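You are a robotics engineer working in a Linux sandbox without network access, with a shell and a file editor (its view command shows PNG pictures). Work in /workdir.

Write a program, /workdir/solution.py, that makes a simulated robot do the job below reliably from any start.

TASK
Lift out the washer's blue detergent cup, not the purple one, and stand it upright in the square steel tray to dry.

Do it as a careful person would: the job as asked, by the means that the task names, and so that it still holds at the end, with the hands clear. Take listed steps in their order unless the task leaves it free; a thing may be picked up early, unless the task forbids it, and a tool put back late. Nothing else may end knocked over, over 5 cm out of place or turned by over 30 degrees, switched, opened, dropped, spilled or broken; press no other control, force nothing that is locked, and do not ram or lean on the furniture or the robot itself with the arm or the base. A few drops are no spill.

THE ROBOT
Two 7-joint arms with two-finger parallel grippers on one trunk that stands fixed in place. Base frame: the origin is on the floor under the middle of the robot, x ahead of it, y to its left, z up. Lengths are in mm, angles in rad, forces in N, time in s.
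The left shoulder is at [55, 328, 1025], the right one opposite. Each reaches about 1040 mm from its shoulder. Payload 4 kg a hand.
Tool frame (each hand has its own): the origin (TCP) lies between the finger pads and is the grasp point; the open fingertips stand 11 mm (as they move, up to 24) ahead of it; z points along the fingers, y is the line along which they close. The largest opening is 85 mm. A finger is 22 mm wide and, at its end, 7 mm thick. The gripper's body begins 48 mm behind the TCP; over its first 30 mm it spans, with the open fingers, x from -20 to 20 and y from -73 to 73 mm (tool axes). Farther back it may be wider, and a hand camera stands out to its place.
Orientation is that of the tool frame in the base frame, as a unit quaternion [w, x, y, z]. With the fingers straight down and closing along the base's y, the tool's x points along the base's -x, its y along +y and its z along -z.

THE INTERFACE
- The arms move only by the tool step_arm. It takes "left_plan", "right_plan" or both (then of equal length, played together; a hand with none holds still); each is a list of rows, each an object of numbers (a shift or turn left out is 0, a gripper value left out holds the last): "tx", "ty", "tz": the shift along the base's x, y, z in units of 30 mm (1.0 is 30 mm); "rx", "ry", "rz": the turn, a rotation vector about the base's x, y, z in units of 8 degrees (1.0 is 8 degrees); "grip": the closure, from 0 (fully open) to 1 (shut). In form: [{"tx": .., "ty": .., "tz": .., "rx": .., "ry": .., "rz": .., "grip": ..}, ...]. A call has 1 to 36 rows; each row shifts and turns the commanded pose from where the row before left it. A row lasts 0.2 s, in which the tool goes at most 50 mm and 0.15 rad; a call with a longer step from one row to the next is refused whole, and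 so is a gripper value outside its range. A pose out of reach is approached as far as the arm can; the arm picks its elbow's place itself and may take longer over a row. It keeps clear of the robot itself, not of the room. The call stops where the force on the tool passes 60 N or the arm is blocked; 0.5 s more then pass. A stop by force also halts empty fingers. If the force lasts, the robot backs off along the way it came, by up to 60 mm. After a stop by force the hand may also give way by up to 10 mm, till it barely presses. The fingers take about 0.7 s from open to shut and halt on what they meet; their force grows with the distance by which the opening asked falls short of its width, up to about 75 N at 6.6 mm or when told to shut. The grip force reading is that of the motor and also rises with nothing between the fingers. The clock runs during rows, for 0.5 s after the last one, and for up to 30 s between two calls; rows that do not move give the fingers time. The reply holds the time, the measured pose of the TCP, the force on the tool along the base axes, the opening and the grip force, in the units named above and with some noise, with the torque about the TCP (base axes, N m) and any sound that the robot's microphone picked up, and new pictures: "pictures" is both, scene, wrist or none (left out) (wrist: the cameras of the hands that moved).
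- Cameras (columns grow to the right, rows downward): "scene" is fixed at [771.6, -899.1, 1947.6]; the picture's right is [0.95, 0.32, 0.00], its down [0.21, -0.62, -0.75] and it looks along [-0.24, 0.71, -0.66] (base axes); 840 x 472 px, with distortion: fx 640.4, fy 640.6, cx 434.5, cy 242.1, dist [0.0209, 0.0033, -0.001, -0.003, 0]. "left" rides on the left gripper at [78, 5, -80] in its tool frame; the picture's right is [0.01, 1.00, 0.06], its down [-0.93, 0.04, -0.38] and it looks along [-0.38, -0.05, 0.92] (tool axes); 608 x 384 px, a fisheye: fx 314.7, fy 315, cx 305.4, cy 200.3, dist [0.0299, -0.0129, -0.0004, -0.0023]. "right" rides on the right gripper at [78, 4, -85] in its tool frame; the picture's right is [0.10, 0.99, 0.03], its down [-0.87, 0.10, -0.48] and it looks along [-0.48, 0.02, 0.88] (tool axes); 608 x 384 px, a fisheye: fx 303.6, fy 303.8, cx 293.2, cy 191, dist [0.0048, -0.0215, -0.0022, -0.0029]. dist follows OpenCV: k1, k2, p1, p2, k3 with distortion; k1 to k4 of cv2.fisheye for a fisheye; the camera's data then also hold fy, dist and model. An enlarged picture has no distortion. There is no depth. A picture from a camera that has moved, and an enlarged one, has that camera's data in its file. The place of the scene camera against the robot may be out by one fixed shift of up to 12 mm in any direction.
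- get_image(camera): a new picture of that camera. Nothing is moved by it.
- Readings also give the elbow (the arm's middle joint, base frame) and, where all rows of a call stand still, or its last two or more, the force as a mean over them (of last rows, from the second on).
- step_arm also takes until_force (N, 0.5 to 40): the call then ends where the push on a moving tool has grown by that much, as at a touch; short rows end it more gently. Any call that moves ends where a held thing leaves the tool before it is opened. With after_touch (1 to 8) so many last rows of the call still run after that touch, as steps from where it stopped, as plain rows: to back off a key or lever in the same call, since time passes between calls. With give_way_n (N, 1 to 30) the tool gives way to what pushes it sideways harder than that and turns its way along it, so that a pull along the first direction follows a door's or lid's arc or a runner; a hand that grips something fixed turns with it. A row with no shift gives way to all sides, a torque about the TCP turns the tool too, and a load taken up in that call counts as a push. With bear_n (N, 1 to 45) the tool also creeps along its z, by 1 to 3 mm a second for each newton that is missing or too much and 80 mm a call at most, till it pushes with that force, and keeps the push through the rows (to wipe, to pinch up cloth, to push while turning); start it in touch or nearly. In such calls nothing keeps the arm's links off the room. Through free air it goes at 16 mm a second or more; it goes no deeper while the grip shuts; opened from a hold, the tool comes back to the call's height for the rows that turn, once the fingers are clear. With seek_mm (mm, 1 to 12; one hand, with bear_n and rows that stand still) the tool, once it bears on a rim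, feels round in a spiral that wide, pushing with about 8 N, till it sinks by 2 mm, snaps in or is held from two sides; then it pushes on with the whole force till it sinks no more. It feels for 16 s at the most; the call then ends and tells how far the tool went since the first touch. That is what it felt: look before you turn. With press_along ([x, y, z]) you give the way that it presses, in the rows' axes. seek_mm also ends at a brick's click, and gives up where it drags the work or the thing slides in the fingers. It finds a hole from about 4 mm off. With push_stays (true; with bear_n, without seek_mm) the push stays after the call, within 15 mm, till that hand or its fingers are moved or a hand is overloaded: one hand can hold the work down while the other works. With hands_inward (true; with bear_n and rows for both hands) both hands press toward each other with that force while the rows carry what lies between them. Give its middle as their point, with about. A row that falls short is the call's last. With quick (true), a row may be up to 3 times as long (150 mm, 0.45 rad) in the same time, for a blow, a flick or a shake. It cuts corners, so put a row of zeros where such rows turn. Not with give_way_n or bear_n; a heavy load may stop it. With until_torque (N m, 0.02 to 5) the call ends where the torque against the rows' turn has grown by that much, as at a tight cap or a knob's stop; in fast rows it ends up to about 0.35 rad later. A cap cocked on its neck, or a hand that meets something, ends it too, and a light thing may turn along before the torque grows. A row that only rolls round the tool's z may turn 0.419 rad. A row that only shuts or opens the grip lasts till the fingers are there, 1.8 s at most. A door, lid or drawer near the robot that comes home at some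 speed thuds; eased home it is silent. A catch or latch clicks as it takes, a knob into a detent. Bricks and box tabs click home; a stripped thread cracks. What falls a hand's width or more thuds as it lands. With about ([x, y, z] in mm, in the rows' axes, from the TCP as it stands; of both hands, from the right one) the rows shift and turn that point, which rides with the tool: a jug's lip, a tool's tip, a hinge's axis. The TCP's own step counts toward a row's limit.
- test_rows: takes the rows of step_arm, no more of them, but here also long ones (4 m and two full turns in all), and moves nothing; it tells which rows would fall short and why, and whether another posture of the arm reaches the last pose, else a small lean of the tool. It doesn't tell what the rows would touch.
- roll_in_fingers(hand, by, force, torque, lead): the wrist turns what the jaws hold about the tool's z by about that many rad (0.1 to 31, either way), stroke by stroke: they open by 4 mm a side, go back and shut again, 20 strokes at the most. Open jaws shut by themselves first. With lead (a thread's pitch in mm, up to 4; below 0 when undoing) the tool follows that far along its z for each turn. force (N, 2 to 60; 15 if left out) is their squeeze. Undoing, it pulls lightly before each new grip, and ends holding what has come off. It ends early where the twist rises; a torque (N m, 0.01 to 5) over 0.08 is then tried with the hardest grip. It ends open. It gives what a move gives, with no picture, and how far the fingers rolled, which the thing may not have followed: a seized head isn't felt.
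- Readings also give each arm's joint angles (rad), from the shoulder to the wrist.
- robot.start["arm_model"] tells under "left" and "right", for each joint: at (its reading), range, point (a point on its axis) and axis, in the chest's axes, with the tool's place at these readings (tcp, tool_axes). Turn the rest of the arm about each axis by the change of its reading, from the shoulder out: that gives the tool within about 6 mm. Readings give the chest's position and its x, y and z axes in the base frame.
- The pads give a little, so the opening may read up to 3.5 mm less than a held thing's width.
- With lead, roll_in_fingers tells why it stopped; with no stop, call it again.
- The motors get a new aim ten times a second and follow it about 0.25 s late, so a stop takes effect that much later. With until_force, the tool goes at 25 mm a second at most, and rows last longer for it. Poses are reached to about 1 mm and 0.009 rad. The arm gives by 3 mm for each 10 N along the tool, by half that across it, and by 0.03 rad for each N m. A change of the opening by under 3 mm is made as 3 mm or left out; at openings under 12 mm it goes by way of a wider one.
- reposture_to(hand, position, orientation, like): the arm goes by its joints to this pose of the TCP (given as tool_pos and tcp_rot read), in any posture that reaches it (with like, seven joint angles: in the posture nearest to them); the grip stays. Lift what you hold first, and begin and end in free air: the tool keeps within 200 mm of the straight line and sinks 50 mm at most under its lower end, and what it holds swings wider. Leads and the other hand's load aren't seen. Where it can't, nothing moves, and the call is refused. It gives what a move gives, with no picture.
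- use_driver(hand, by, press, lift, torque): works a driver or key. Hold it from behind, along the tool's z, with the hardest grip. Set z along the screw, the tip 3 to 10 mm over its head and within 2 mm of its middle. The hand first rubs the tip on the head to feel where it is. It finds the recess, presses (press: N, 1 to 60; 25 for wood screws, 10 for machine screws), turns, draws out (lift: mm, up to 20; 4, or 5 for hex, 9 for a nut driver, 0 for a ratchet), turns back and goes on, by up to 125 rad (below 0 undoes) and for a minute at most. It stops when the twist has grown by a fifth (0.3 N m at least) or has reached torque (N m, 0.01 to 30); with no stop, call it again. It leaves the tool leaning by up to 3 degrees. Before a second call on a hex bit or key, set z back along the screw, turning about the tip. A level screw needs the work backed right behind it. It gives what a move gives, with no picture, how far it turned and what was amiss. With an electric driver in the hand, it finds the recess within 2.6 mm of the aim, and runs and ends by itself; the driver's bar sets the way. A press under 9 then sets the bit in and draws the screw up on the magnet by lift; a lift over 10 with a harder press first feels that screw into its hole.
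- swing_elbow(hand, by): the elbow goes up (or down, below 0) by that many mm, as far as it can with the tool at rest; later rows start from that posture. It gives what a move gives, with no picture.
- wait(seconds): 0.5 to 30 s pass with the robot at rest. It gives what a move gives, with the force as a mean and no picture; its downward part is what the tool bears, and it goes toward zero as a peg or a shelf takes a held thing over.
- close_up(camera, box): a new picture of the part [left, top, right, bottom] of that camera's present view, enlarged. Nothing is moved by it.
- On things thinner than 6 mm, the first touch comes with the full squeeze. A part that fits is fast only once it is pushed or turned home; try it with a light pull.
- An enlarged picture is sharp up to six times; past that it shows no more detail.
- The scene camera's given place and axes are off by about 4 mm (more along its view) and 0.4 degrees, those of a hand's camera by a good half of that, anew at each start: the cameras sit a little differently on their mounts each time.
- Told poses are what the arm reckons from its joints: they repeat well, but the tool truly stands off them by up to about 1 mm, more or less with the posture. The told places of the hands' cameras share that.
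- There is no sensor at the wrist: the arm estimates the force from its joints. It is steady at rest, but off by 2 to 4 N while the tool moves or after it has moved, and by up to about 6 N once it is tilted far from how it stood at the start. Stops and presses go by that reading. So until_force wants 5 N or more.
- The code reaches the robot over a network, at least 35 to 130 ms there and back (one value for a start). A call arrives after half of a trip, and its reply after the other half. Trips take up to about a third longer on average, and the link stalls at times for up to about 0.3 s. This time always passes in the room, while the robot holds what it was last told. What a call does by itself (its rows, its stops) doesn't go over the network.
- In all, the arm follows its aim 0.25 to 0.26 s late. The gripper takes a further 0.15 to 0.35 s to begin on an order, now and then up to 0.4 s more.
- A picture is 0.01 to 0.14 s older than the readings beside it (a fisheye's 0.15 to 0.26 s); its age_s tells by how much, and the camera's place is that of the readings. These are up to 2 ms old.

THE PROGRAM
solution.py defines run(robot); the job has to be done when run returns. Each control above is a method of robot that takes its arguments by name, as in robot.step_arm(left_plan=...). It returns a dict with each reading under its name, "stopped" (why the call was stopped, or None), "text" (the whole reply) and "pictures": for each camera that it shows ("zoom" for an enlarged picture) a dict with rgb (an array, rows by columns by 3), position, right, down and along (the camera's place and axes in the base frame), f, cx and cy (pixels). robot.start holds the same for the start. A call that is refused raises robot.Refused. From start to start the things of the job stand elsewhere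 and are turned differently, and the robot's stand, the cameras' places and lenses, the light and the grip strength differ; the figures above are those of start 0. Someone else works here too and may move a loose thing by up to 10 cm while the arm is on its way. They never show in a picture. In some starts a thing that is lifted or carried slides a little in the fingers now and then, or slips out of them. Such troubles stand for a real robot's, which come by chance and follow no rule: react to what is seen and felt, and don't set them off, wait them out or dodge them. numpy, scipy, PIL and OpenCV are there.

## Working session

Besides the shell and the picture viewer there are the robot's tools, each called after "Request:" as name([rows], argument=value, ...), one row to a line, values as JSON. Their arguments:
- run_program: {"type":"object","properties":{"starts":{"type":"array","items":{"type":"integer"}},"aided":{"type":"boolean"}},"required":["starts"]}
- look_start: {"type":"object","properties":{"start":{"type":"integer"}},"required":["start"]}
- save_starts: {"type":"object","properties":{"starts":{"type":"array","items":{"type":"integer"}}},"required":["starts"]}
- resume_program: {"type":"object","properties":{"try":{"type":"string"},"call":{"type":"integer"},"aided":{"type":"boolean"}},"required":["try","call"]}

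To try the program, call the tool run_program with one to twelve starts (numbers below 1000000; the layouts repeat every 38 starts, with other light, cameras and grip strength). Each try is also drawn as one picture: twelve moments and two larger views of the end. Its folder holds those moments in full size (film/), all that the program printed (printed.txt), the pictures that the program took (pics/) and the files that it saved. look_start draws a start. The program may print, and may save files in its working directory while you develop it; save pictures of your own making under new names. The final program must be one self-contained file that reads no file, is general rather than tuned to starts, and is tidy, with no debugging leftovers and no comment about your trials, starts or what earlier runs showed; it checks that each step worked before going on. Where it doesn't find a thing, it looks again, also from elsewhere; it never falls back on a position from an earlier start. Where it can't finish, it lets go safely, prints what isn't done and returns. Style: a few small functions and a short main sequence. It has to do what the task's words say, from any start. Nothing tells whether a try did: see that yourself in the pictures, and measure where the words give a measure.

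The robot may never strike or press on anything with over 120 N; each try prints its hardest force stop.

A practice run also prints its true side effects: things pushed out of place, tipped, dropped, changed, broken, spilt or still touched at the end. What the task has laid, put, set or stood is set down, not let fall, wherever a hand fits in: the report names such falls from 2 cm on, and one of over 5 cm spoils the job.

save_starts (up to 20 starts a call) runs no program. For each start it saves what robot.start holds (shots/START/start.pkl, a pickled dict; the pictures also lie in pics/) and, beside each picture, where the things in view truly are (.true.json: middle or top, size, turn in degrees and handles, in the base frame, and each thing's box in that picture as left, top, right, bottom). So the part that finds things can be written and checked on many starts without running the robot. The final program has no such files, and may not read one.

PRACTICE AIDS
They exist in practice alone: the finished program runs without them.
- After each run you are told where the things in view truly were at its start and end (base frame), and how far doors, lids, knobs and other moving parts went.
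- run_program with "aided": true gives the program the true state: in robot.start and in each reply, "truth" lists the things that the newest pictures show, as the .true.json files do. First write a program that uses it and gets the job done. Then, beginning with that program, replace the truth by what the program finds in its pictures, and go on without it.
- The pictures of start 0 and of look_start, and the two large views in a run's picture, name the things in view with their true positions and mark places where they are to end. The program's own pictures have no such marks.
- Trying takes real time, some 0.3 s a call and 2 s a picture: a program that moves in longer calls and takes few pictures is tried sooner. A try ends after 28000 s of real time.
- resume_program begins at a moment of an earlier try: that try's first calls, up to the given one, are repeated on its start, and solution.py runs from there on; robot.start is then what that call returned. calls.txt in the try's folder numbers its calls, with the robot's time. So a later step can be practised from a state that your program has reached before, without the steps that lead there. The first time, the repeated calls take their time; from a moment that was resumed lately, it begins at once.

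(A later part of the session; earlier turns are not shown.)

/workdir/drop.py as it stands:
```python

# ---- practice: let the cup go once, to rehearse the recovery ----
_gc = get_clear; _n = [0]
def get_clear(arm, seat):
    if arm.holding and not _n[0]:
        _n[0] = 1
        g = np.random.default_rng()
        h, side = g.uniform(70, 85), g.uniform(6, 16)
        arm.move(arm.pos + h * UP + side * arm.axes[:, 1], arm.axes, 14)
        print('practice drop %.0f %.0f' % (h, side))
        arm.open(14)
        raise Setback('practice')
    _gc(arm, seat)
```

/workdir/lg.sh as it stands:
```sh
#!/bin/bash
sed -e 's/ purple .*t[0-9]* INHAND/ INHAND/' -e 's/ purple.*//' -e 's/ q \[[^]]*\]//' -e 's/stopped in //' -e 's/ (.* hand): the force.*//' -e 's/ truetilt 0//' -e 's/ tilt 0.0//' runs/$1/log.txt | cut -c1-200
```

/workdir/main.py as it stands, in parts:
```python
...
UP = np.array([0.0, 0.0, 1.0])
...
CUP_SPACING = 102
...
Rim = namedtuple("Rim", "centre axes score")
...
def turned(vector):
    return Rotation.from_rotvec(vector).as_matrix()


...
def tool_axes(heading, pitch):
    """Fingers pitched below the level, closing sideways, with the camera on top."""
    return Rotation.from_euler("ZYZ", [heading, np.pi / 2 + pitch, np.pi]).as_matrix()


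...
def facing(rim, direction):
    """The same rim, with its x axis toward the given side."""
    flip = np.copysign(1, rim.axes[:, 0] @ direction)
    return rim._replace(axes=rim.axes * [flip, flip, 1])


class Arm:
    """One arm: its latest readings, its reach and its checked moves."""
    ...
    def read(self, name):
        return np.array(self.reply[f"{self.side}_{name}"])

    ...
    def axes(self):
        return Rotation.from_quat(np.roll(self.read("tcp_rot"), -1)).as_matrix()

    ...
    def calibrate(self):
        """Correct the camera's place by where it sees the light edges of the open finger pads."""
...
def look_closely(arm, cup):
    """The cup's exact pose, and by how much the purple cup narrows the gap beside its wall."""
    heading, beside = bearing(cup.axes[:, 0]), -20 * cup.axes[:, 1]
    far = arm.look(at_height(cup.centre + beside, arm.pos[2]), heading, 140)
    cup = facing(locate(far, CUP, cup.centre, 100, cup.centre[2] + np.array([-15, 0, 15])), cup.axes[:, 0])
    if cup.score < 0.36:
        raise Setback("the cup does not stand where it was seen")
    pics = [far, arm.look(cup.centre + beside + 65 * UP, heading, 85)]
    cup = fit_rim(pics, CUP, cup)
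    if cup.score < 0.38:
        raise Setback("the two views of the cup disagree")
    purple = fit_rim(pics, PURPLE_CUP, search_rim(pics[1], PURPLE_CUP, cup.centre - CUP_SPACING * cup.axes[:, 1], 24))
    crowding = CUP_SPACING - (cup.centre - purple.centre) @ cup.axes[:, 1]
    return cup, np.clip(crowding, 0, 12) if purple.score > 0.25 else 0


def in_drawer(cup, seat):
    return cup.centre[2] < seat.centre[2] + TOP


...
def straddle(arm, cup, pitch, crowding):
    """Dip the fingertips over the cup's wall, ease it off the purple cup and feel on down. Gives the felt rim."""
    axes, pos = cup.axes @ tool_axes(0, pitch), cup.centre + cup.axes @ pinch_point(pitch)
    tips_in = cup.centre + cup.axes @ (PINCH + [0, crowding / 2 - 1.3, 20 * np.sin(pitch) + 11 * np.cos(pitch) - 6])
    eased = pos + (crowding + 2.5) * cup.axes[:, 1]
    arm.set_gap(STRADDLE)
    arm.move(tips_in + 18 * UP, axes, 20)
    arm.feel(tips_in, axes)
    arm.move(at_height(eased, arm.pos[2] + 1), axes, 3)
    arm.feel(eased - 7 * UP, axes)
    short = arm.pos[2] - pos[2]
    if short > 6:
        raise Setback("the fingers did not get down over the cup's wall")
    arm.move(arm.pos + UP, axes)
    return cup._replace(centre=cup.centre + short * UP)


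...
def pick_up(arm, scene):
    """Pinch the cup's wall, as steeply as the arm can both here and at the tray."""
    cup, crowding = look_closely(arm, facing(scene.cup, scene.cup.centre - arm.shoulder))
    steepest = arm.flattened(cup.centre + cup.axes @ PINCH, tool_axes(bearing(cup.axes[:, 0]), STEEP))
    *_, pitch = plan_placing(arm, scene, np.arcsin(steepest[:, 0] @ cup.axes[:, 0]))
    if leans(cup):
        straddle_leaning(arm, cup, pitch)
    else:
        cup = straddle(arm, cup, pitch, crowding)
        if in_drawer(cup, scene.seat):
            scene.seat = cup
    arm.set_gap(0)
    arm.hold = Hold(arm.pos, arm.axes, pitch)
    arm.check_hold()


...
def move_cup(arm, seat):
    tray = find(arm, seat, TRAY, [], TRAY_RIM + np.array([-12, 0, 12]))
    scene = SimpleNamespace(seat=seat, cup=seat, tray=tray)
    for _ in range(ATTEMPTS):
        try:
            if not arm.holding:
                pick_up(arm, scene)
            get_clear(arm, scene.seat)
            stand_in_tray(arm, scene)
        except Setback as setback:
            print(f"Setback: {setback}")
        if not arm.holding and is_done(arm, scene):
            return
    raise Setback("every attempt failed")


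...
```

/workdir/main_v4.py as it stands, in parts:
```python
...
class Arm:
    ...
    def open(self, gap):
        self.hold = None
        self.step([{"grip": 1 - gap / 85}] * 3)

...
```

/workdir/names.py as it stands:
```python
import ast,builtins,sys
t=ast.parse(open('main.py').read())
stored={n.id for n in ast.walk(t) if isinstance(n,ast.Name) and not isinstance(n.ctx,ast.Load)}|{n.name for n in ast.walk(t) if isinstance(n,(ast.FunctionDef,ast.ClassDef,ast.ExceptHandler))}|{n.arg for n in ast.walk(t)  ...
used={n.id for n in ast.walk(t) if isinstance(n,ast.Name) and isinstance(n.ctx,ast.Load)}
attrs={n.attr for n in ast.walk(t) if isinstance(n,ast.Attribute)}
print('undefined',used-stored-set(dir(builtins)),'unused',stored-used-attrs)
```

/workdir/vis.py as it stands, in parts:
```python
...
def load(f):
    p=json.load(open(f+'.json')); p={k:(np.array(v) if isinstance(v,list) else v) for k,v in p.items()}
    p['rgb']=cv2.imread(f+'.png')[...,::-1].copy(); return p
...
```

View /workdir/v/a3055.png

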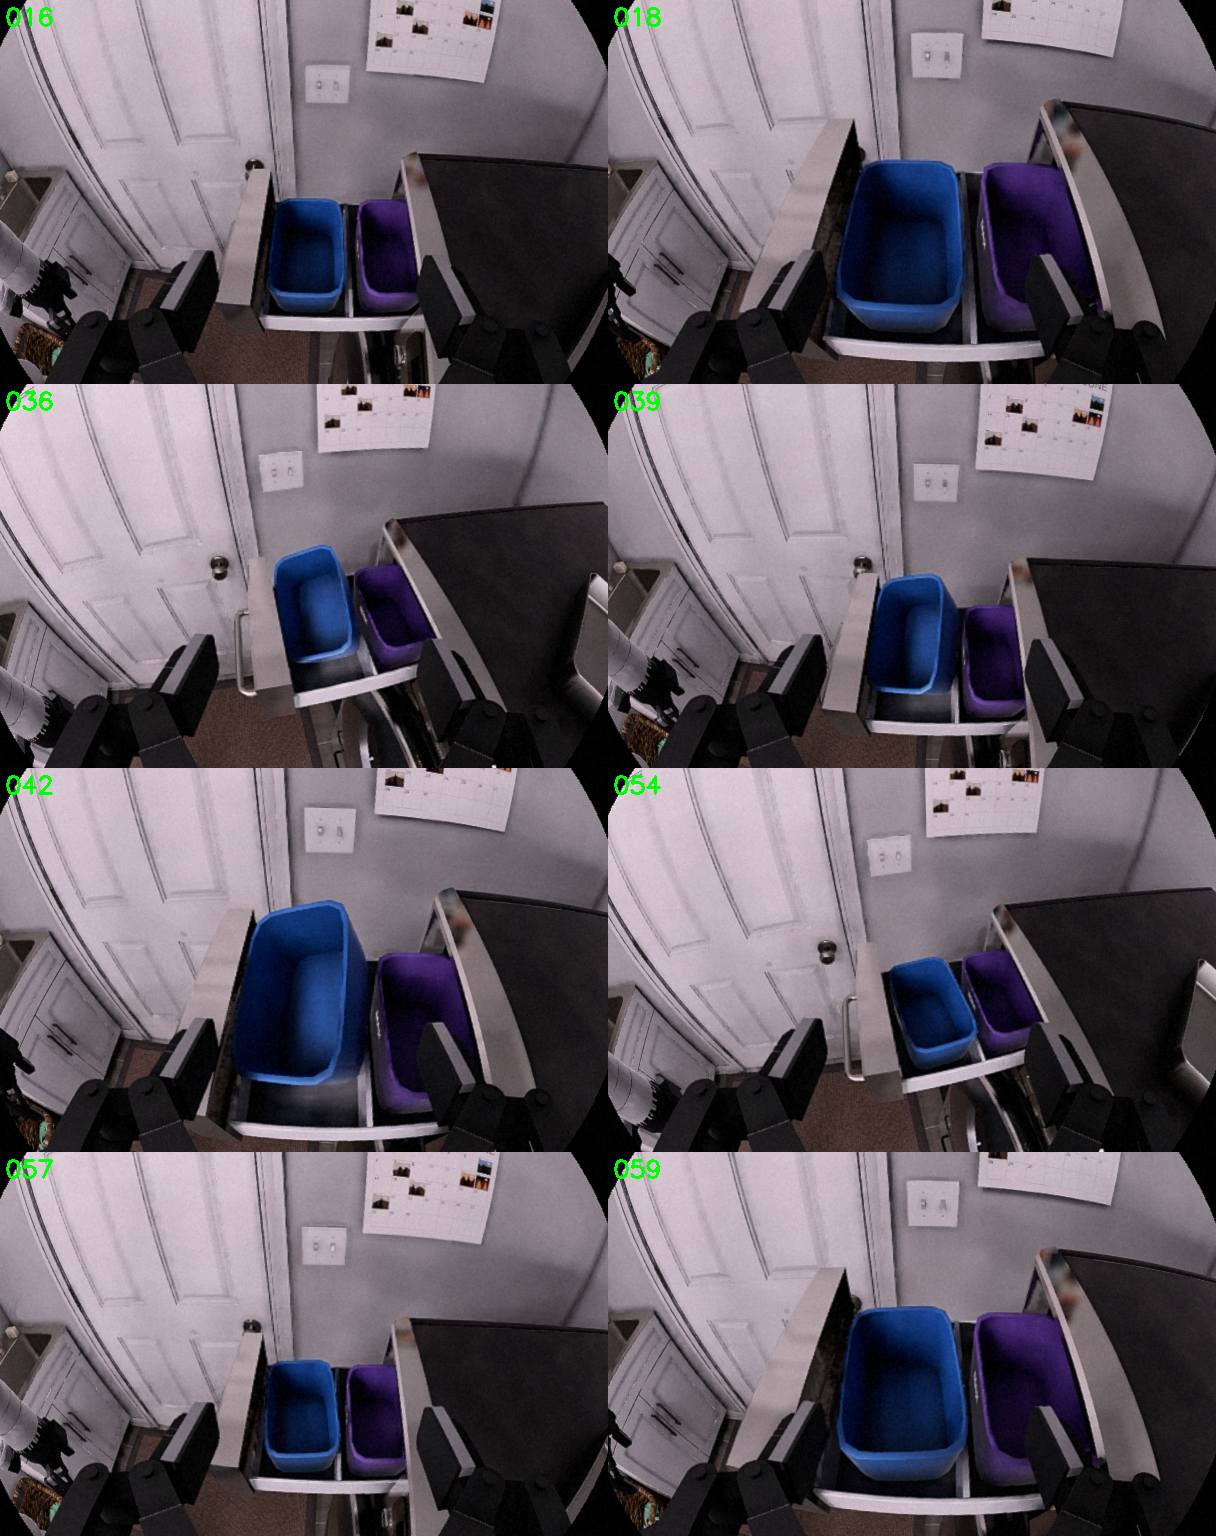

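Request:
save_starts(starts=[3055,3045])

```text
shots/3055: start.pkl, pics/000_scene.true.json, pics/000_right.true.json, pics/000_left.true.json
shots/3045: start.pkl, pics/000_scene.true.json, pics/000_right.true.json, pics/000_left.true.json
```

```bash
cd /workdir && cat > mkres.py <<'E'
import pickle,sys,numpy as np,json
n=sys.argv[1]
st=pickle.load(open(f'shots/{n}/start.pkl','rb'))
am={s:{k:np.array(v).tolist() for k,v in st['arm_model'][s].items()} for s in ('left','right')}
x,y,z,yaw=map(float,sys.argv[2:6])
print(f'''
# ---- practice: resume ----
def get_ready(robot):
    robot.start = {{**robot.start, "arm_model": {am!r}}}
    arm = Arm(robot, "right")
    arm.calibrate()
    c = np.array([{x}, {y}, {z} + 33])
    return arm, facing(Rim(c, turned(np.radians({yaw}) * UP), 1), np.cross(UP, c))
''')
E
sleep 5; ls shots/3055; python3 mkres.py 3055 751 121 1252 -132 > res.py; cat main.py dbg.py res.py > solution.py; tail -5 res.py | cut -c1-200
```

```text
pics
start.pkl
    arm = Arm(robot, "right")
    arm.calibrate()
    c = np.array([751.0, 121.0, 1252.0 + 33])
    return arm, facing(Rim(c, turned(np.radians(-132.0) * UP), 1), np.cross(UP, c))
```

Request:
resume_program(try="025_start3055", call=41, aided=true)

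```text
start 3055: the program ran to its end; ended at 257 s after 108 calls; force stops 0; side effects: none; picture: runs/028_start3055/film.png
truly, at the start (base frame, mm): detergent cup middle [751.0, 121.0, 1252.0], turned -132.0 degrees; steel tray middle [853.0, -278.0, 1349.0], turned 167.0 degrees; washer program dial middle [521.0, -276.0, 1268.0], turned to 0.0 degrees (shut 0.0, open 280.0); dryer door middle [208.0, -626.0, 903.0], turned to 0.0 degrees (shut 0.0, open 105.0); washer dispenser drawer middle [729.0, 141.0, 1252.0], slid to 192.1 (shut 0.0, open 215.0); washer door middle [678.0, -119.0, 903.0], turned to 0.0 degrees (shut 0.0, open 105.0)
truly, at the end (base frame, mm): detergent cup middle [842.0, -284.0, 1364.0], turned 176.0 degrees; steel tray middle [853.0, -278.0, 1349.0], turned 167.0 degrees; washer program dial middle [521.0, -276.0, 1268.0], turned to 0.0 degrees (shut 0.0, open 280.0); washer start button middle [617.0, -178.0, 1239.0], slid to -0.0 (shut 0.0, open 2.0); washer temperature button middle [713.0, -72.0, 1239.0], slid to -0.0 (shut 0.0, open 2.0); washer dispenser drawer middle [729.0, 141.0, 1252.0], slid to 192.2 (shut 0.0, open 215.0); washer power button middle [746.0, -38.0, 1239.0], slid to -0.0 (shut 0.0, open 2.0)
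truly, parts that move: washer program dial turns from 0 (shut) to 280 (open) degrees: 0 at the start, 0 to 0 on the way, 0 at the end; dryer door turns from 0 (shut) to 105 (open) degrees: 0 at the start, 0 to 0 on the way, 0 at the end; washer dispenser drawer slides from 0 (shut) to 215 (open) mm: 192.1 at the start, 192 to 192.2 on the way, 192.2 at the end; washer door turns from 0 (shut) to 105 (open) degrees: 0 at the start, 0 to 0 on the way, 0 at the end; washer temperature button slides from 0 (shut) to 2 (open) mm: -0 at the start, -0 to -0 on the way, -0 at the end; washer power button slides from 0 (shut) to 2 (open) mm: -0 at the start, -0 to -0 on the way, -0 at the end; washer start button slides from 0 (shut) to 2 (open) mm: -0 at the start, -0 to -0 on the way, -0 at the end; washer spin speed button slides from 0 (shut) to 2 (open) mm: -0 at the start, -0 to -0 on the way, -0 at the end
=strad p30 +8.1* | =strad p30 +28.7* | Setback: the fingers did not get down over the cup's wall | =strad p30 +12.9* | =strad p30 +31.8* | Setback: the fingers did not get down over the cup's wall | =strad p30 +7.7* | =strad p30 +26.1* | Setback: the fingers did not get down over the cup's wall | =strad p30 +12.9* | =strad p30 +30.3* | Setback: the fingers did not get down over the cup's wall | =strad p30 +6.5* | =strad p30 +26.6* | Setback: the fingers did not get down over the cup's wall | =strad p30 +14.1* | =strad p30 +8.5* | =stand p30 +19.4* | The blue cup stands upright in the tray.
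```

```bash
cd /workdir && ./lg.sh 028_start3055 | grep -v get_clear | sed -e 's/ tray \[.*//' | cut -c1-170 | head -64
```

```text
1 PIC calibrate/get_ready cup [ 757.  121. 1252.] y-128 t0
2 move/look t 85.5 [ 679.6 -294.  1479.7] h4 p24 gap 85.2 F [-0.2 -0.2 -1.3]  
3 PIC look/find cup [ 757.  121. 1252.] y-128 t0
    fit steel 1 [ 855.5 -278.2 1369. ] yaw 76.7 score 0.71 err [ 2.5 -0.4 -2.5] yaw -0.3
    fit steel 1 [ 855.3 -278.2 1369.2] yaw 76.8 score 0.73 err [ 2.2 -0.3 -2.3] yaw -0.2
    fit steel 1 [ 846.  -287.5 1384. ] yaw 76.6 score 0.37 err [-7.6 -9.  12.5] yaw -0.4
4 move/look t 89.4 [ 671.5    4.  1479.7] h48 p24 gap 85.2 F [-0.1 -0.2 -0.5]  
5 PIC look/look_closely cup [ 757.  121. 1252.] y-128 t0
    fit deter 1 [ 756.2  124.2 1285.2] yaw 53.0 score 0.54 err [1.9 2.7 0.2] yaw 1.0
    fit deter 1 [ 755.7  123.6 1286.4] yaw 52.9 score 0.61 err [1.  2.7 1.4] yaw 0.9
    fit deter 1 [ 754.9  122.7 1288.4] yaw 52.8 score 0.56 err [-0.1  2.7  3.4] yaw 0.8
6 move/look t 92.3 [ 714.1   46.6 1351.5] h48 p24 gap 85.2 F [-1.2 -1.9 -0.8]  
7 PIC look/look_closely cup [ 757.  121. 1252.] y-128 t0
    fit deter 2 [ 757.2  123.2 1284.4] yaw 52.3 score 0.54 err [ 1.8  1.4 -0.6] yaw 0.3
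    fit softe 2 [ 823.1   53.5 1287. ] yaw 47.3 score 0.35 err [-0.1  2.5  2. ] yaw -0.7
8 set_gap/straddle t 94.7 [ 714.    46.7 1351.7] h48 p24 gap 12.4 F [-1.2 -1.8 -0.9]  
9 move/straddle t 96.4 [ 779.2   90.9 1315.9] h52 p26 gap 12.4 F [-0.4  0.  -0.6]  
10 feel/_f t 98.6 [ 778.8   91.8 1306.1] h52 p28 gap 12.4 F [-2.4  0.6 -1. ] STOP row 8
=strad p30 +8.1*
11 move/straddle t 99.8 [ 774.7   94.  1307.5] h52 p28 gap 12.4 F [ 0.1 -0.6 -0.9]  
12 feel/_f t 101.4 [ 774.5   94.1 1305.9] h52 p28 gap 12.4 F [-1.2 -1.3  1.7] STOP row 5
=strad p30 +28.7*
Setback: the fingers did not get down over the cup's wall
17 move/look t 111.1 [ 607.9   30.9 1479.2] h33 p24 gap 85.2 F [-0.4 -0.6 -1.2]  
18 PIC look/find cup [ 755.  122. 1252.] y-127 t0
    fit deter 1 [ 753.6  121.9 1279.2] yaw 52.7 score 0.63 err [-1.2  0.7 -5.8] yaw -0.3
    fit deter 1 [ 648.8  100.2 1399. ] yaw 144.4 score 0.25 err [-100.7   40.3  114. ] yaw -88.6
19 move/look t 113.2 [ 674.8    4.9 1479.6] h48 p23 gap 85.2 F [-1.2 -0.4 -0.4]  
20 PIC look/look_closely cup [ 755.  122. 1252.] y-127 t0
    fit deter 1 [ 757.6  123.9 1280.2] yaw 52.3 score 0.58 err [ 3.2 -0.7 -4.8] yaw -0.7
    fit deter 1 [ 757.1  123.3 1281.5] yaw 52.5 score 0.65 err [ 2.3 -0.7 -3.5] yaw -0.5
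    fit deter 1 [ 756.4  122.3 1283.2] yaw 52.7 score 0.62 err [ 1.2 -0.8 -1.8] yaw -0.3
21 move/look t 115.5 [ 715.4   47.5 1346.5] h48 p24 gap 85.2 F [-1.1 -1.1 -1.6]  
22 PIC look/look_closely cup [ 755.  122. 1252.] y-127 t0
    fit deter 2 [ 756.9  123.2 1281.3] yaw 52.6 score 0.68 err [ 2.2 -0.6 -3.7] yaw -0.4
    fit softe 2 [ 824.7   52.6 1283.2] yaw 47.6 score 0.40 err [ 0.2  0.6 -1.8] yaw -0.4
23 set_gap/straddle t 118.2 [ 715.5   47.4 1346.6] h48 p24 gap 12.8 F [-0.8 -0.9 -1.5]  
24 move/straddle t 119.7 [ 780.8   89.5 1313.2] h53 p27 gap 12.8 F [ 0.4  0.4 -0.1]  
25 feel/_f t 121.7 [ 779.1   91.2 1307.8] h52 p27 gap 12.8 F [-1.   0.3  0.7] STOP row 7
=strad p30 +12.9*
26 move/straddle t 122.7 [ 776.4   93.4 1308.6] h53 p28 gap 12.8 F [-0.2 -0.5 -0.5]  
27 feel/_f t 124.6 [ 776.3   93.7 1305.9] h53 p28 gap 12.8 F [-0.7 -0.6  0.8] STOP row 7
=strad p30 +31.8*
Setback: the fingers did not get down over the cup's wall
32 move/look t 134.3 [ 606.9   30.9 1480.4] h34 p24 gap 85.2 F [0.3 0.9 0.7]  
33 PIC look/find cup [ 755.  122. 1252.] y-127 t0
    fit deter 1 [ 754.4  122.7 1280. ] yaw 53.1 score 0.63 err [-0.1  0.9 -5. ] yaw 0.1
    fit deter 1 [ 648.8   99.9 1400. ] yaw 144.7 score 0.25 err [-100.4   40.9  115. ] yaw -88.3
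34 move/look t 136.4 [ 675.4    4.8 1480.6] h48 p23 gap 85.2 F [-0.7 -0.7 -0.2]  
35 PIC look/look_closely cup [ 755.  122. 1252.] y-127 t0
    fit deter 1 [ 758.1  123.1 1280.4] yaw 53.5 score 0.52 err [ 2.9 -1.6 -4.6] yaw 0.5
    fit deter 1 [ 757.7  122.6 1281.2] yaw 53.5 score 0.59 err [ 2.3 -1.6 -3.8] yaw 0.5
    fit deter 1 [ 757.   121.8 1282.8] yaw 53.3 score 0.54 err [ 1.2 -1.6 -2.2] yaw 0.3
36 move/look t 138.6 [ 715.6   47.4 1345.8] h48 p24 gap 85.2 F [-1.5  0.  -0.7]  
37 PIC look/look_closely cup [ 755.  122. 1252.] y-127 t0
    fit deter 2 [ 754.7  121.9 1286.6] yaw 53.6 score 0.56 err [-0.3  0.1  1.6] yaw 0.6
    fit softe 2 [ 822.    50.6 1289.1] yaw 47.9 score 0.39 err [-3.1  1.3  4.1] yaw -0.1
38 set_gap/straddle t 141.2 [ 715.9   47.  1345.5] h48 p24 gap 12.4 F [-1.2  0.2 -0.7]  
39 move/straddle t 143.5 [ 777.8   89.4 1319.3] h54 p26 gap 12.4 F [-0.2 -0.5 -0.4]  
40 feel/_f t 146.0 [ 777.    89.9 1307.7] h53 p28 gap 12.4 F [-2.4  0.6  0.6] STOP row 10
=strad p30 +7.7*
41 move/straddle t 147.0 [ 775.3   92.7 1308.4] h54 p27 gap 12.4 F [-1.2 -0.4 -0.2]  
42 feel/_f t 149.1 [ 774.6   92.3 1305.8] h54 p28 gap 12.4 F [-0.5  0.8  0.6] STOP row 7
=strad p30 +26.1*
```

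```bash
cd /workdir && ./lg.sh 026_start3055 | sed -e 's/ tray \[.*INHAND/ INHAND/' -e 's/ tray \[.*//' | cut -c1-170 | sed -n '22,60p'
```

```text
    fit softe 2 [ 823.3   52.9 1287.6] yaw 47.8 score 0.37 err [-1.9  1.9  2.6] yaw -0.2
15 set_gap/straddle t 31.5 [ 710.    47.  1346.5] h48 p24 gap 12.0 F [-0.5 -0.8 -1.2]  
16 move/straddle t 33.3 [ 774.    86.1 1316.7] h48 p29 gap 12.0 F [ 0.8 -2.1 -1.1]  
17 feel/_f t 35.8 [ 772.4   87.1 1298.5] h48 p29 gap 12.0 F [ 0.2 -1.6 -0.3]  
=strad p29 +0.0
18 move/straddle t 37.0 [ 769.5   89.6 1300.2] h48 p29 gap 12.0 F [ 0.1 -1.4 -0.1]  
19 feel/_f t 40.0 [ 769.4   89.1 1285.3] h48 p29 gap 12.0 F [-0.4 -0.6  0.1] STOP row 11
=strad p29 +6.9*
20 move/straddle t 40.7 [ 770.    89.  1286.2] h48 p30 gap 12.0 F [-0.6 -1.3 -0.8]  
21 set_gap/pick_up t 42.5 [ 769.3   89.1 1287.6] h49 p29 gap 4.0 F [-0.4 -1.6  2.4]  INH [-25.9 -39.5  25.6] t1
22 move/get_clear t 44.0 [ 770.    88.9 1341.7] h48 p26 gap 3.6 F [-0.2 -1.4 -1. ]  INH [-26.5 -38.9  25.1] t5
23 move/get_clear t 45.2 [ 769.3   88.9 1382.2] h49 p21 gap 3.6 F [-0.4 -0.2 -1.4]  INH [-27.1 -38.6  26.3] t10
24 move/get_clear t 47.3 [ 768.7   89.3 1480.3] h48 p6 gap 2.8 F [-0.1 -1.8 -2.3]  INH [-27.2 -38.5  26.6] t29
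25 move/look t 50.7 [ 699.  -192.2 1480.1] h4 p24 gap 2.8 F [-0.6 -0.5 -0.8]  INH [-27.9 -38.3  26.4] t11
26 PIC look/find cup [ 710. -152. 1444.] y-176 t11 INHAND [-27.5 -39.2  27.4]
    fit steel 1 [ 855.2 -277.3 1366.8] yaw 76.8 score 0.54 err [ 2.3  0.5 -4.7] yaw -0.2
27 move/stand_in_tray t 53.7 [ 834.1 -315.  1479.6] h-4 p17 gap 2.8 F [ 0.5 -0.8 -0.9]  INH [-27.4 -39.   26.3] t18
28 move/stand_in_tray t 55.0 [ 833.7 -315.  1457.6] h-4 p20 gap 2.8 F [ 0.1 -0.6 -0.3]  INH [-31.6 -38.3  28.4] t15
29 feel/_f t 60.3 [ 832.5 -314.9 1414.5] h-4 p26 gap 2.8 F [-0.2 -0.7  1.1] STOP row 23
=stand p29 +34.4*
30 set_gap/stand_in_tray t 61.9 [ 833.7 -315.  1414.5] h-4 p26 gap 16.0 F [-0.3 -1.1 -0.7]  
31 move/get_clear t 63.6 [ 833.8 -314.1 1480.2] h-4 p17 gap 16.0 F [-0.5 -0.8 -1.3]  
32 set_gap/get_clear t 65.5 [ 833.7 -314.  1480.4] h-4 p17 gap 85.2 F [-0.6 -0.6 -1.2]  
33 move/look t 67.9 [ 684.4 -285.6 1479.1] h4 p24 gap 85.2 F [-1.   0.1  0. ]  
34 PIC look/find cup [ 850. -278. 1364.] y176 t0
    fit deter 1 [ 938.5 -247.1 1287. ] yaw 179.3 score 0.28 err [  90.5   24.3 -110. ] yaw 3.3
    fit deter 1 [ 851.1 -278.1 1395.3] yaw 175.8 score 0.64 err [ 1.  -0.2 -1.7] yaw -0.2
35 move/look t 70.2 [ 704.4 -287.6 1480.8] h4 p24 gap 85.2 F [-0.1 -0.4 -0.8]  
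36 PIC look/find cup [ 850. -278. 1364.] y176 t0
    fit steel 1 [ 854.5 -276.6 1369.9] yaw 76.9 score 0.73 err [ 1.6  1.3 -1.6] yaw -0.1
The blue cup stands upright in the tray.
37 move/get_clear t 72.2 [ 704.2 -287.9 1469.9] h4 p24 gap 85.2 F [ 0.  -0.4 -0.4]  
38 set_gap/get_clear t 73.4 [ 704.2 -287.9 1469.8] h4 p24 gap 85.2 F [ 0.1 -0.5 -0.3]  
39 move/perch t 75.3 [ 508.6 -299.9 1489.9] h4 p20 gap 85.2 F [ 0.9 -1.  -1. ]  
```

```bash
cd /workdir && ./lg.sh 028_start3055 | grep -v get_clear | grep -v "fit deter 1" | grep -v "move/look" | sed -e 's/ tray \[.*//' | cut -c1-170 | sed -n '46,100p'; cat shots/3055/pics/000_scene.true.json | head -c 1500
```

```text
52 PIC look/look_closely cup [ 754.  122. 1252.] y-127 t0
    fit deter 2 [ 755.2  122.8 1282.8] yaw 53.2 score 0.63 err [ 1.4 -0.4 -2.2] yaw 0.2
    fit softe 2 [ 822.6   51.1 1286.3] yaw 48.1 score 0.39 err [-2.2  1.2  1.3] yaw 0.1
53 set_gap/straddle t 165.3 [ 713.2   46.4 1345.2] h48 p24 gap 12.0 F [-1.   0.4 -1.6]  
54 move/straddle t 167.2 [ 779.4   90.  1314.4] h53 p26 gap 12.0 F [-0.5 -0.4 -0.3]  
55 feel/_f t 169.0 [ 779.3   90.1 1309.3] h53 p27 gap 12.0 F [-1.3 -1.2  0.3] STOP row 6
=strad p30 +12.9*
56 move/straddle t 170.2 [ 774.1   93.6 1311.3] h53 p27 gap 12.0 F [-1.1 -1.3 -0.6]  
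57 feel/_f t 172.0 [ 773.9   93.6 1305.9] h53 p28 gap 12.0 F [-1.3 -1.1  1. ] STOP row 6
=strad p30 +30.3*
Setback: the fingers did not get down over the cup's wall
63 PIC look/find cup [ 754.  122. 1252.] y-127 t0
65 PIC look/look_closely cup [ 754.  122. 1252.] y-127 t0
67 PIC look/look_closely cup [ 754.  122. 1252.] y-127 t0
    fit deter 2 [ 754.2  122.  1286.5] yaw 53.0 score 0.60 err [ 0.1 -0.1  1.5] yaw -0.0
    fit softe 2 [ 821.5   50.8 1289.9] yaw 48.1 score 0.38 err [-3.2  1.8  4.9] yaw 0.1
68 set_gap/straddle t 187.7 [ 712.9   46.8 1347. ] h48 p24 gap 12.0 F [-0.2  0.1 -1. ]  
69 move/straddle t 189.2 [ 777.    89.2 1318.4] h53 p27 gap 12.0 F [-1.7  0.1  0.9]  
70 feel/_f t 192.1 [ 776.7   89.7 1306.6] h53 p28 gap 12.0 F [-2.5 -0.2  0.8] STOP row 10
=strad p30 +6.5*
71 move/straddle t 193.1 [ 774.5   92.2 1307.7] h53 p28 gap 12.0 F [ 0.1 -1.  -1. ]  
72 feel/_f t 194.6 [ 773.7   92.8 1306. ] h53 p28 gap 12.0 F [-0.3 -0.2  1.2] STOP row 5
=strad p30 +26.6*
Setback: the fingers did not get down over the cup's wall
78 PIC look/find cup [ 753.  122. 1252.] y-126 t0
80 PIC look/look_closely cup [ 753.  122. 1252.] y-126 t0
82 PIC look/look_closely cup [ 753.  122. 1252.] y-126 t0
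    fit deter 2 [ 755.2  123.5 1282.1] yaw 53.8 score 0.66 err [ 2.6 -0.7 -2.9] yaw -0.2
    fit softe 2 [ 824.6   52.1 1283.9] yaw 47.8 score 0.39 err [-0.1  0.4 -1.1] yaw -0.2
83 set_gap/straddle t 210.3 [ 713.7   47.6 1346.3] h48 p24 gap 12.0 F [ 0.4  0.1 -1.2]  
84 move/straddle t 211.9 [ 780.    90.3 1314.6] h53 p26 gap 12.0 F [-1.1 -0.4 -0.6]  
85 feel/_f t 213.4 [ 779.5   90.7 1309.7] h54 p27 gap 12.0 F [-2.4 -0.2  0.9] STOP row 5
=strad p30 +14.1*
86 move/straddle t 214.4 [ 776.    93.6 1310.6] h54 p27 gap 12.0 F [-0.8 -1.4 -0.1]  
87 feel/_f t 218.7 [ 775.4   93.9 1283.7] h54 p30 gap 12.0 F [-0.1 -0.3  0.8] STOP row 18
=strad p30 +8.5*
88 move/straddle t 219.6 [ 776.6   93.6 1284. ] h54 p30 gap 12.0 F [ 0.1 -0.5 -0.8]  
89 set_gap/pick_up t 221.3 [ 775.6   93.  1285.9] h54 p30 gap 4.8 F [1.  0.5 2. ]  INH [-24.6 -38.9  23.9] t1
94 PIC look/find cup [ 707. -154. 1447.] y-173 t7
    fit steel 1 [ 855.1 -278.8 1368. ] yaw 76.6 score 0.54 err [ 2.  -0.9 -3.5] yaw -0.4
95 move/stand_in_tray t 233.1 [ 831.5 -322.6 1479.7] h-4 p17 gap 4.4 F [-0.5  0.   0.3]  INH [-25.8 -38.8  23.6] t14
96 move/stand_in_tray t 234.2 [ 832.8 -323.  1457.3] h-4 p20 gap 4.4 F [ 0.9  0.  -1. ]  INH [-25.5 -39.2  23.8] t10
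97 feel/_f t 240.9 [ 831.4 -323.9 1400.5] h-4 p28 gap 4.4 F [ 0.5 -1.5  0.7] STOP row 31
=stand p30 +19.4*
98 set_gap/stand_in_tray t 242.5 [ 832.2 -323.3 1400.4] h-4 p29 gap 16.0 F [ 0.4 -0.8  0.1]  
103 PIC look/find cup [ 842. -284. 1364.] y176 t0
105 PIC look/find cup [ 842. -284. 1364.] y176 t0
    fit steel 1 [ 855.1 -276.6 1368.8] yaw 77.0 score 0.74 err [ 2.2  1.2 -2.7] yaw -0.0
The blue cup stands upright in the tray.
108 move/perch t 256.8 [ 510.  -300.4 1489.4] h4 p20 gap 85.2 F [0.7 0.4 0.2]  
{"time_s": 0.0, "things": [{"name": "detergent cup", "centre": [751.0, 121.0, 1252.0], "size": [134.0, 84.0, 66.0], "yaw": -132.0, "tilt": 0, "foot_top_z": [1219.0, 1285.0], "box": [527, 193, 613, 268]}, {"name": "steel tray", "centre": [853.0, -278.0, 1349.0], "size": [200.0, 200.0, 45.0], "yaw": 167.0, "tilt": 0, "foot_top_z": [1327.0, 1372.0], "box": [247, 230, 408, 372]}, {"name": "washer program dial", "centre": [521.0, -276.0, 1268.0], "handles": [[519.0, -274.0, 1268.0]], "moves": "turns", "axis": [0.74, -0.67, 0.0], "pivot": [531.0, -285.0, 1268.0], "now": 0.0, "shut_open": [0.0, 280.0], "box": [323, 143, 339, 151]}, {"name": "dryer door", "centre": [208.0, -626.0, 903.0], "handles": [[328.0, -402.0, 948.0]], "moves": "turns", "axis": [0.0, 0.0, 1.0], "pivot": [5.0, -831.0, 903.0], "now": 0.0, "shut_open": [0.0, 105.0]}, {"name": "washer dispenser drawer", "centre": [729.0, 141.0, 1252.0], "handles": [[672.0, 195.0, 1238.0]], "moves": "slides", "axis": [-0.74, 0.67, 0.0], "now": 192.1, "shut_open": [0.0, 215.0], "box": [505, 158, 642, 290]}, {"name": "washer door", "centre": [678.0, -119.0, 903.0], "handles": [[462.0, -256.0, 948.0]], "moves": "turns", "axis": [0.0, 0.0, -1.0], "pivot": [859.0, 106.0, 903.0], "now": 0.0, "shut_open": [0.0, 105.0]}]}
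```

```bash
cd /workdir && python3 - <<'E'
import json,glob
v=[]
for d in glob.glob('shots/*'):
    for f in glob.glob(d+'/pics/*.true.json'):
        t=[x for x in json.load(open(f))['things'] if x['name']=='washer dispenser drawer']
        if t: v.append((t[0]['now'],int(d.split('/')[1]))); break
v.sort(); print(len(v), [(a,b,b%38) for a,b in v[:16]])
s=open('main.py').read()
old='''    else:
        cup = straddle(arm, cup, pitch, crowding)
        if in_drawer(cup, scene.seat):
            scene.seat = cup
'''
new='''    elif in_drawer(cup, scene.seat):
        # A cup that fell back may sit askew, but the knuckles pass the washer only square to the drawer.
        square = scene.seat.axes if scene.seat_felt else cup.axes
        scene.seat, scene.seat_felt = straddle(arm, cup._replace(axes=square), pitch, crowding), True
    else:
        straddle(arm, cup, pitch, 0)
'''
assert old in s; s=s.replace(old,new)
old="scene = SimpleNamespace(seat=seat, cup=seat, tray=tray)"
assert old in s; s=s.replace(old,"scene = SimpleNamespace(seat=seat, seat_felt=False, cup=seat, tray=tray)")
old="axes, pos = cup.axes @ tool_axes(0, pitch), cup.centre"
assert old in s; s=s.replace(old,"axes, pos = cup.axes @ tool_axes(-crowding / 200, pitch), cup.centre")
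old="    crowding = CUP_SPACING - (cup.centre - purple.centre) @ cup.axes[:, 1]\n"
assert old in s
open('main.py','w').write(s)
E
python3 names.py; cat main.py dbg.py res.py > solution.py; cat >> solution.py <<'E'
_SN = SimpleNamespace
def SimpleNamespace(**k): return _SN(**{**k, 'seat_felt': True})
E
```

```text
66 [(192.1, 15, 15), (192.1, 1003, 15), (192.1, 3055, 15), (193.8, 7, 7), (193.8, 1033, 7), (195.0, 37, 37), (195.0, 1025, 37), (195.1, 6, 6), (195.1, 1032, 6), (195.6, 9, 9), (195.6, 1035, 9), (195.7, 11, 11), (195.7, 49, 11), (195.7, 1037, 11), (196.8, 23, 23), (196.8, 61, 23)]
undefined set() unused {'_', 'run', '__init__'}
```

Request:
resume_program(try="025_start3055", call=41, aided=true)

```text
start 3055: the program ran to its end; ended at 164 s after 48 calls; force stops 0; side effects: none; picture: runs/029_start3055/film.png
truly, at the start (base frame, mm): detergent cup middle [751.0, 121.0, 1252.0], turned -132.0 degrees; steel tray middle [853.0, -278.0, 1349.0], turned 167.0 degrees; washer program dial middle [521.0, -276.0, 1268.0], turned to 0.0 degrees (shut 0.0, open 280.0); dryer door middle [208.0, -626.0, 903.0], turned to 0.0 degrees (shut 0.0, open 105.0); washer dispenser drawer middle [729.0, 141.0, 1252.0], slid to 192.1 (shut 0.0, open 215.0); washer door middle [678.0, -119.0, 903.0], turned to 0.0 degrees (shut 0.0, open 105.0)
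truly, at the end (base frame, mm): detergent cup middle [847.0, -280.0, 1364.0], turned 176.0 degrees; steel tray middle [853.0, -278.0, 1349.0], turned 167.0 degrees; washer program dial middle [521.0, -276.0, 1268.0], turned to 0.0 degrees (shut 0.0, open 280.0); washer start button middle [617.0, -178.0, 1239.0], slid to -0.0 (shut 0.0, open 2.0); washer temperature button middle [713.0, -72.0, 1239.0], slid to -0.0 (shut 0.0, open 2.0); washer dispenser drawer middle [728.0, 142.0, 1252.0], slid to 192.7 (shut 0.0, open 215.0); washer power button middle [746.0, -38.0, 1239.0], slid to -0.0 (shut 0.0, open 2.0)
truly, parts that move: washer program dial turns from 0 (shut) to 280 (open) degrees: 0 at the start, 0 to 0 on the way, 0 at the end; dryer door turns from 0 (shut) to 105 (open) degrees: 0 at the start, 0 to 0 on the way, 0 at the end; washer dispenser drawer slides from 0 (shut) to 215 (open) mm: 192.1 at the start, 192 to 192.7 on the way, 192.7 at the end; washer door turns from 0 (shut) to 105 (open) degrees: 0 at the start, 0 to 0 on the way, 0 at the end; washer temperature button slides from 0 (shut) to 2 (open) mm: -0 at the start, -0 to -0 on the way, -0 at the end; washer power button slides from 0 (shut) to 2 (open) mm: -0 at the start, -0 to -0 on the way, -0 at the end; washer start button slides from 0 (shut) to 2 (open) mm: -0 at the start, -0 to -0 on the way, -0 at the end
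=strad p30 +2.7 | =strad p30 +22.9* | Setback: the fingers did not get down over the cup's wall | =strad p30 +0.1 | =strad p30 +7.9* | =stand p30 +20.5* | The blue cup stands upright in the tray.
```

```bash
cd /workdir && ./lg.sh 029_start3055 | grep -v "fit deter 1" | grep -v "move/look" | sed -e 's/ tray \[.*//' | cut -c1-170 | sed -n '6,44p'; grep -n "PIC look/look_closely" runs/029_start3055/log.txt | sed 's/.*purple/purple/'
```

```text
5 PIC look/look_closely cup [ 757.  121. 1252.] y-128 t0
7 PIC look/look_closely cup [ 757.  121. 1252.] y-128 t0
    fit deter 2 [ 757.1  121.6 1283.2] yaw 52.2 score 0.67 err [ 0.5  0.3 -1.8] yaw 0.2
    fit softe 2 [ 822.6   51.5 1285.5] yaw 48.1 score 0.39 err [-2.   1.4  0.5] yaw 0.1
8 set_gap/straddle t 95.1 [ 715.1   45.6 1347.4] h48 p24 gap 12.4 F [-0.6 -1.   0.2]  
9 move/straddle t 96.8 [ 776.9   87.7 1315.2] h46 p30 gap 12.4 F [-0.1 -0.4 -0.2]  
10 feel/_f t 99.4 [ 775.9   87.9 1299.5] h46 p30 gap 12.4 F [ 0.2 -0.2  2.6]  
=strad p30 +2.7
11 move/straddle t 100.5 [ 771.8   91.5 1299.1] h46 p30 gap 12.4 F [-0.4 -0.2  3.1]  
12 feel/_f t 102.1 [ 772.1   91.9 1299. ] h46 p30 gap 12.4 F [-1.5 -0.7  1.9] STOP row 5
=strad p30 +22.9*
Setback: the fingers did not get down over the cup's wall
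13 move/get_clear t 103.5 [ 773.    91.8 1352.7] h46 p26 gap 12.4 F [ 1.  -1.3 -0.8]  
14 move/get_clear t 104.8 [ 772.1   91.6 1394.4] h46 p19 gap 12.4 F [ 0.2 -0.7 -0.5]  
15 move/get_clear t 106.9 [ 771.5   91.7 1480. ] h46 p6 gap 12.4 F [-0.3 -1.9 -1.1]  
16 set_gap/get_clear t 109.1 [ 772.3   91.7 1480.3] h46 p6 gap 84.8 F [-0.5 -2.  -0.9]  
18 PIC look/find cup [ 752.  126. 1252.] y-129 t0
20 PIC look/look_closely cup [ 752.  126. 1252.] y-129 t0
22 PIC look/look_closely cup [ 752.  126. 1252.] y-129 t0
    fit deter 2 [ 752.4  127.5 1284. ] yaw 51.2 score 0.65 err [ 1.4  0.7 -1. ] yaw 0.2
    fit softe 2 [ 823.8   56.5 1281.5] yaw 46.6 score 0.41 err [ 3.1  1.7 -3.5] yaw -0.4
23 set_gap/straddle t 119.1 [ 710.4   51.2 1347.9] h48 p24 gap 12.4 F [-1.  -0.8  0. ]  
24 move/straddle t 120.8 [ 775.1   91.8 1315.5] h47 p29 gap 12.4 F [-0.5 -1.2 -0.4]  
25 feel/_f t 123.4 [ 773.2   92.3 1297.5] h48 p30 gap 12.4 F [-0.5 -0.3 -0.9]  
=strad p30 +0.1
26 move/straddle t 124.3 [ 771.5   94.3 1298.5] h48 p30 gap 12.4 F [-0.5 -1.4 -0.9]  
27 feel/_f t 127.1 [ 770.2   94.1 1285.1] h47 p29 gap 12.4 F [-1.5 -0.8  1.3] STOP row 11
=strad p30 +7.9*
28 move/straddle t 127.9 [ 771.    94.4 1285.2] h47 p30 gap 12.4 F [-1.4 -0.5 -0.2]  
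29 set_gap/pick_up t 129.7 [ 771.8   93.3 1287.5] h47 p30 gap 4.4 F [ 1.3 -1.2  2. ]  INH [-24.8 -40.   26.9] t1
30 move/get_clear t 131.3 [ 770.5   93.9 1341.6] h47 p26 gap 4.4 F [-1.   0.4 -1.1]  INH [-25.8 -39.3  26.7] t4
31 move/get_clear t 132.5 [ 772.4   93.1 1382. ] h47 p20 gap 4.4 F [-0.2 -0.5 -0.7]  INH [-26.4 -38.9  27.6] t9
32 move/get_clear t 134.4 [ 771.8   93.3 1479.6] h47 p5 gap 4.4 F [-0.5  0.1 -0.1]  INH [-26.4 -39.   27.2] t24
34 PIC look/find cup [ 709. -153. 1445.] y-175 t6
    fit steel 1 [ 854.1 -279.4 1368.3] yaw 76.3 score 0.55 err [ 1.  -1.4 -3.2] yaw -0.7
35 move/stand_in_tray t 140.9 [ 833.6 -316.6 1479.3] h-4 p17 gap 4.4 F [-0.5 -0.5 -0.2]  INH [-26.5 -38.9  27.6] t13
36 move/stand_in_tray t 142.8 [ 833.3 -316.7 1457.3] h-4 p20 gap 4.4 F [ 0.8 -0.4  0. ]  INH [-26.5 -39.1  26.8] t10
37 feel/_f t 149.6 [ 832.4 -317.6 1402.1] h-4 p28 gap 4.4 F [ 1.3 -0.1  0.5] STOP row 31
=stand p30 +20.5*
purple [ 825.   52. 1252.] y-132 t0 
purple [ 825.   52. 1252.] y-132 t0 
purple [ 823.   53. 1252.] y-133 t0 
purple [ 823.   53. 1252.] y-133 t0 
```

```bash
cd /workdir && sed -i 's/arm.open(14)/arm.set_gap(12.5)/; s/g.uniform(70, 85), g.uniform(6, 16)/g.uniform(40, 95), g.uniform(-4, 2)/' drop.py && cat main.py dbg.py drop.py > solution.py
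```

```text
(no output)
```

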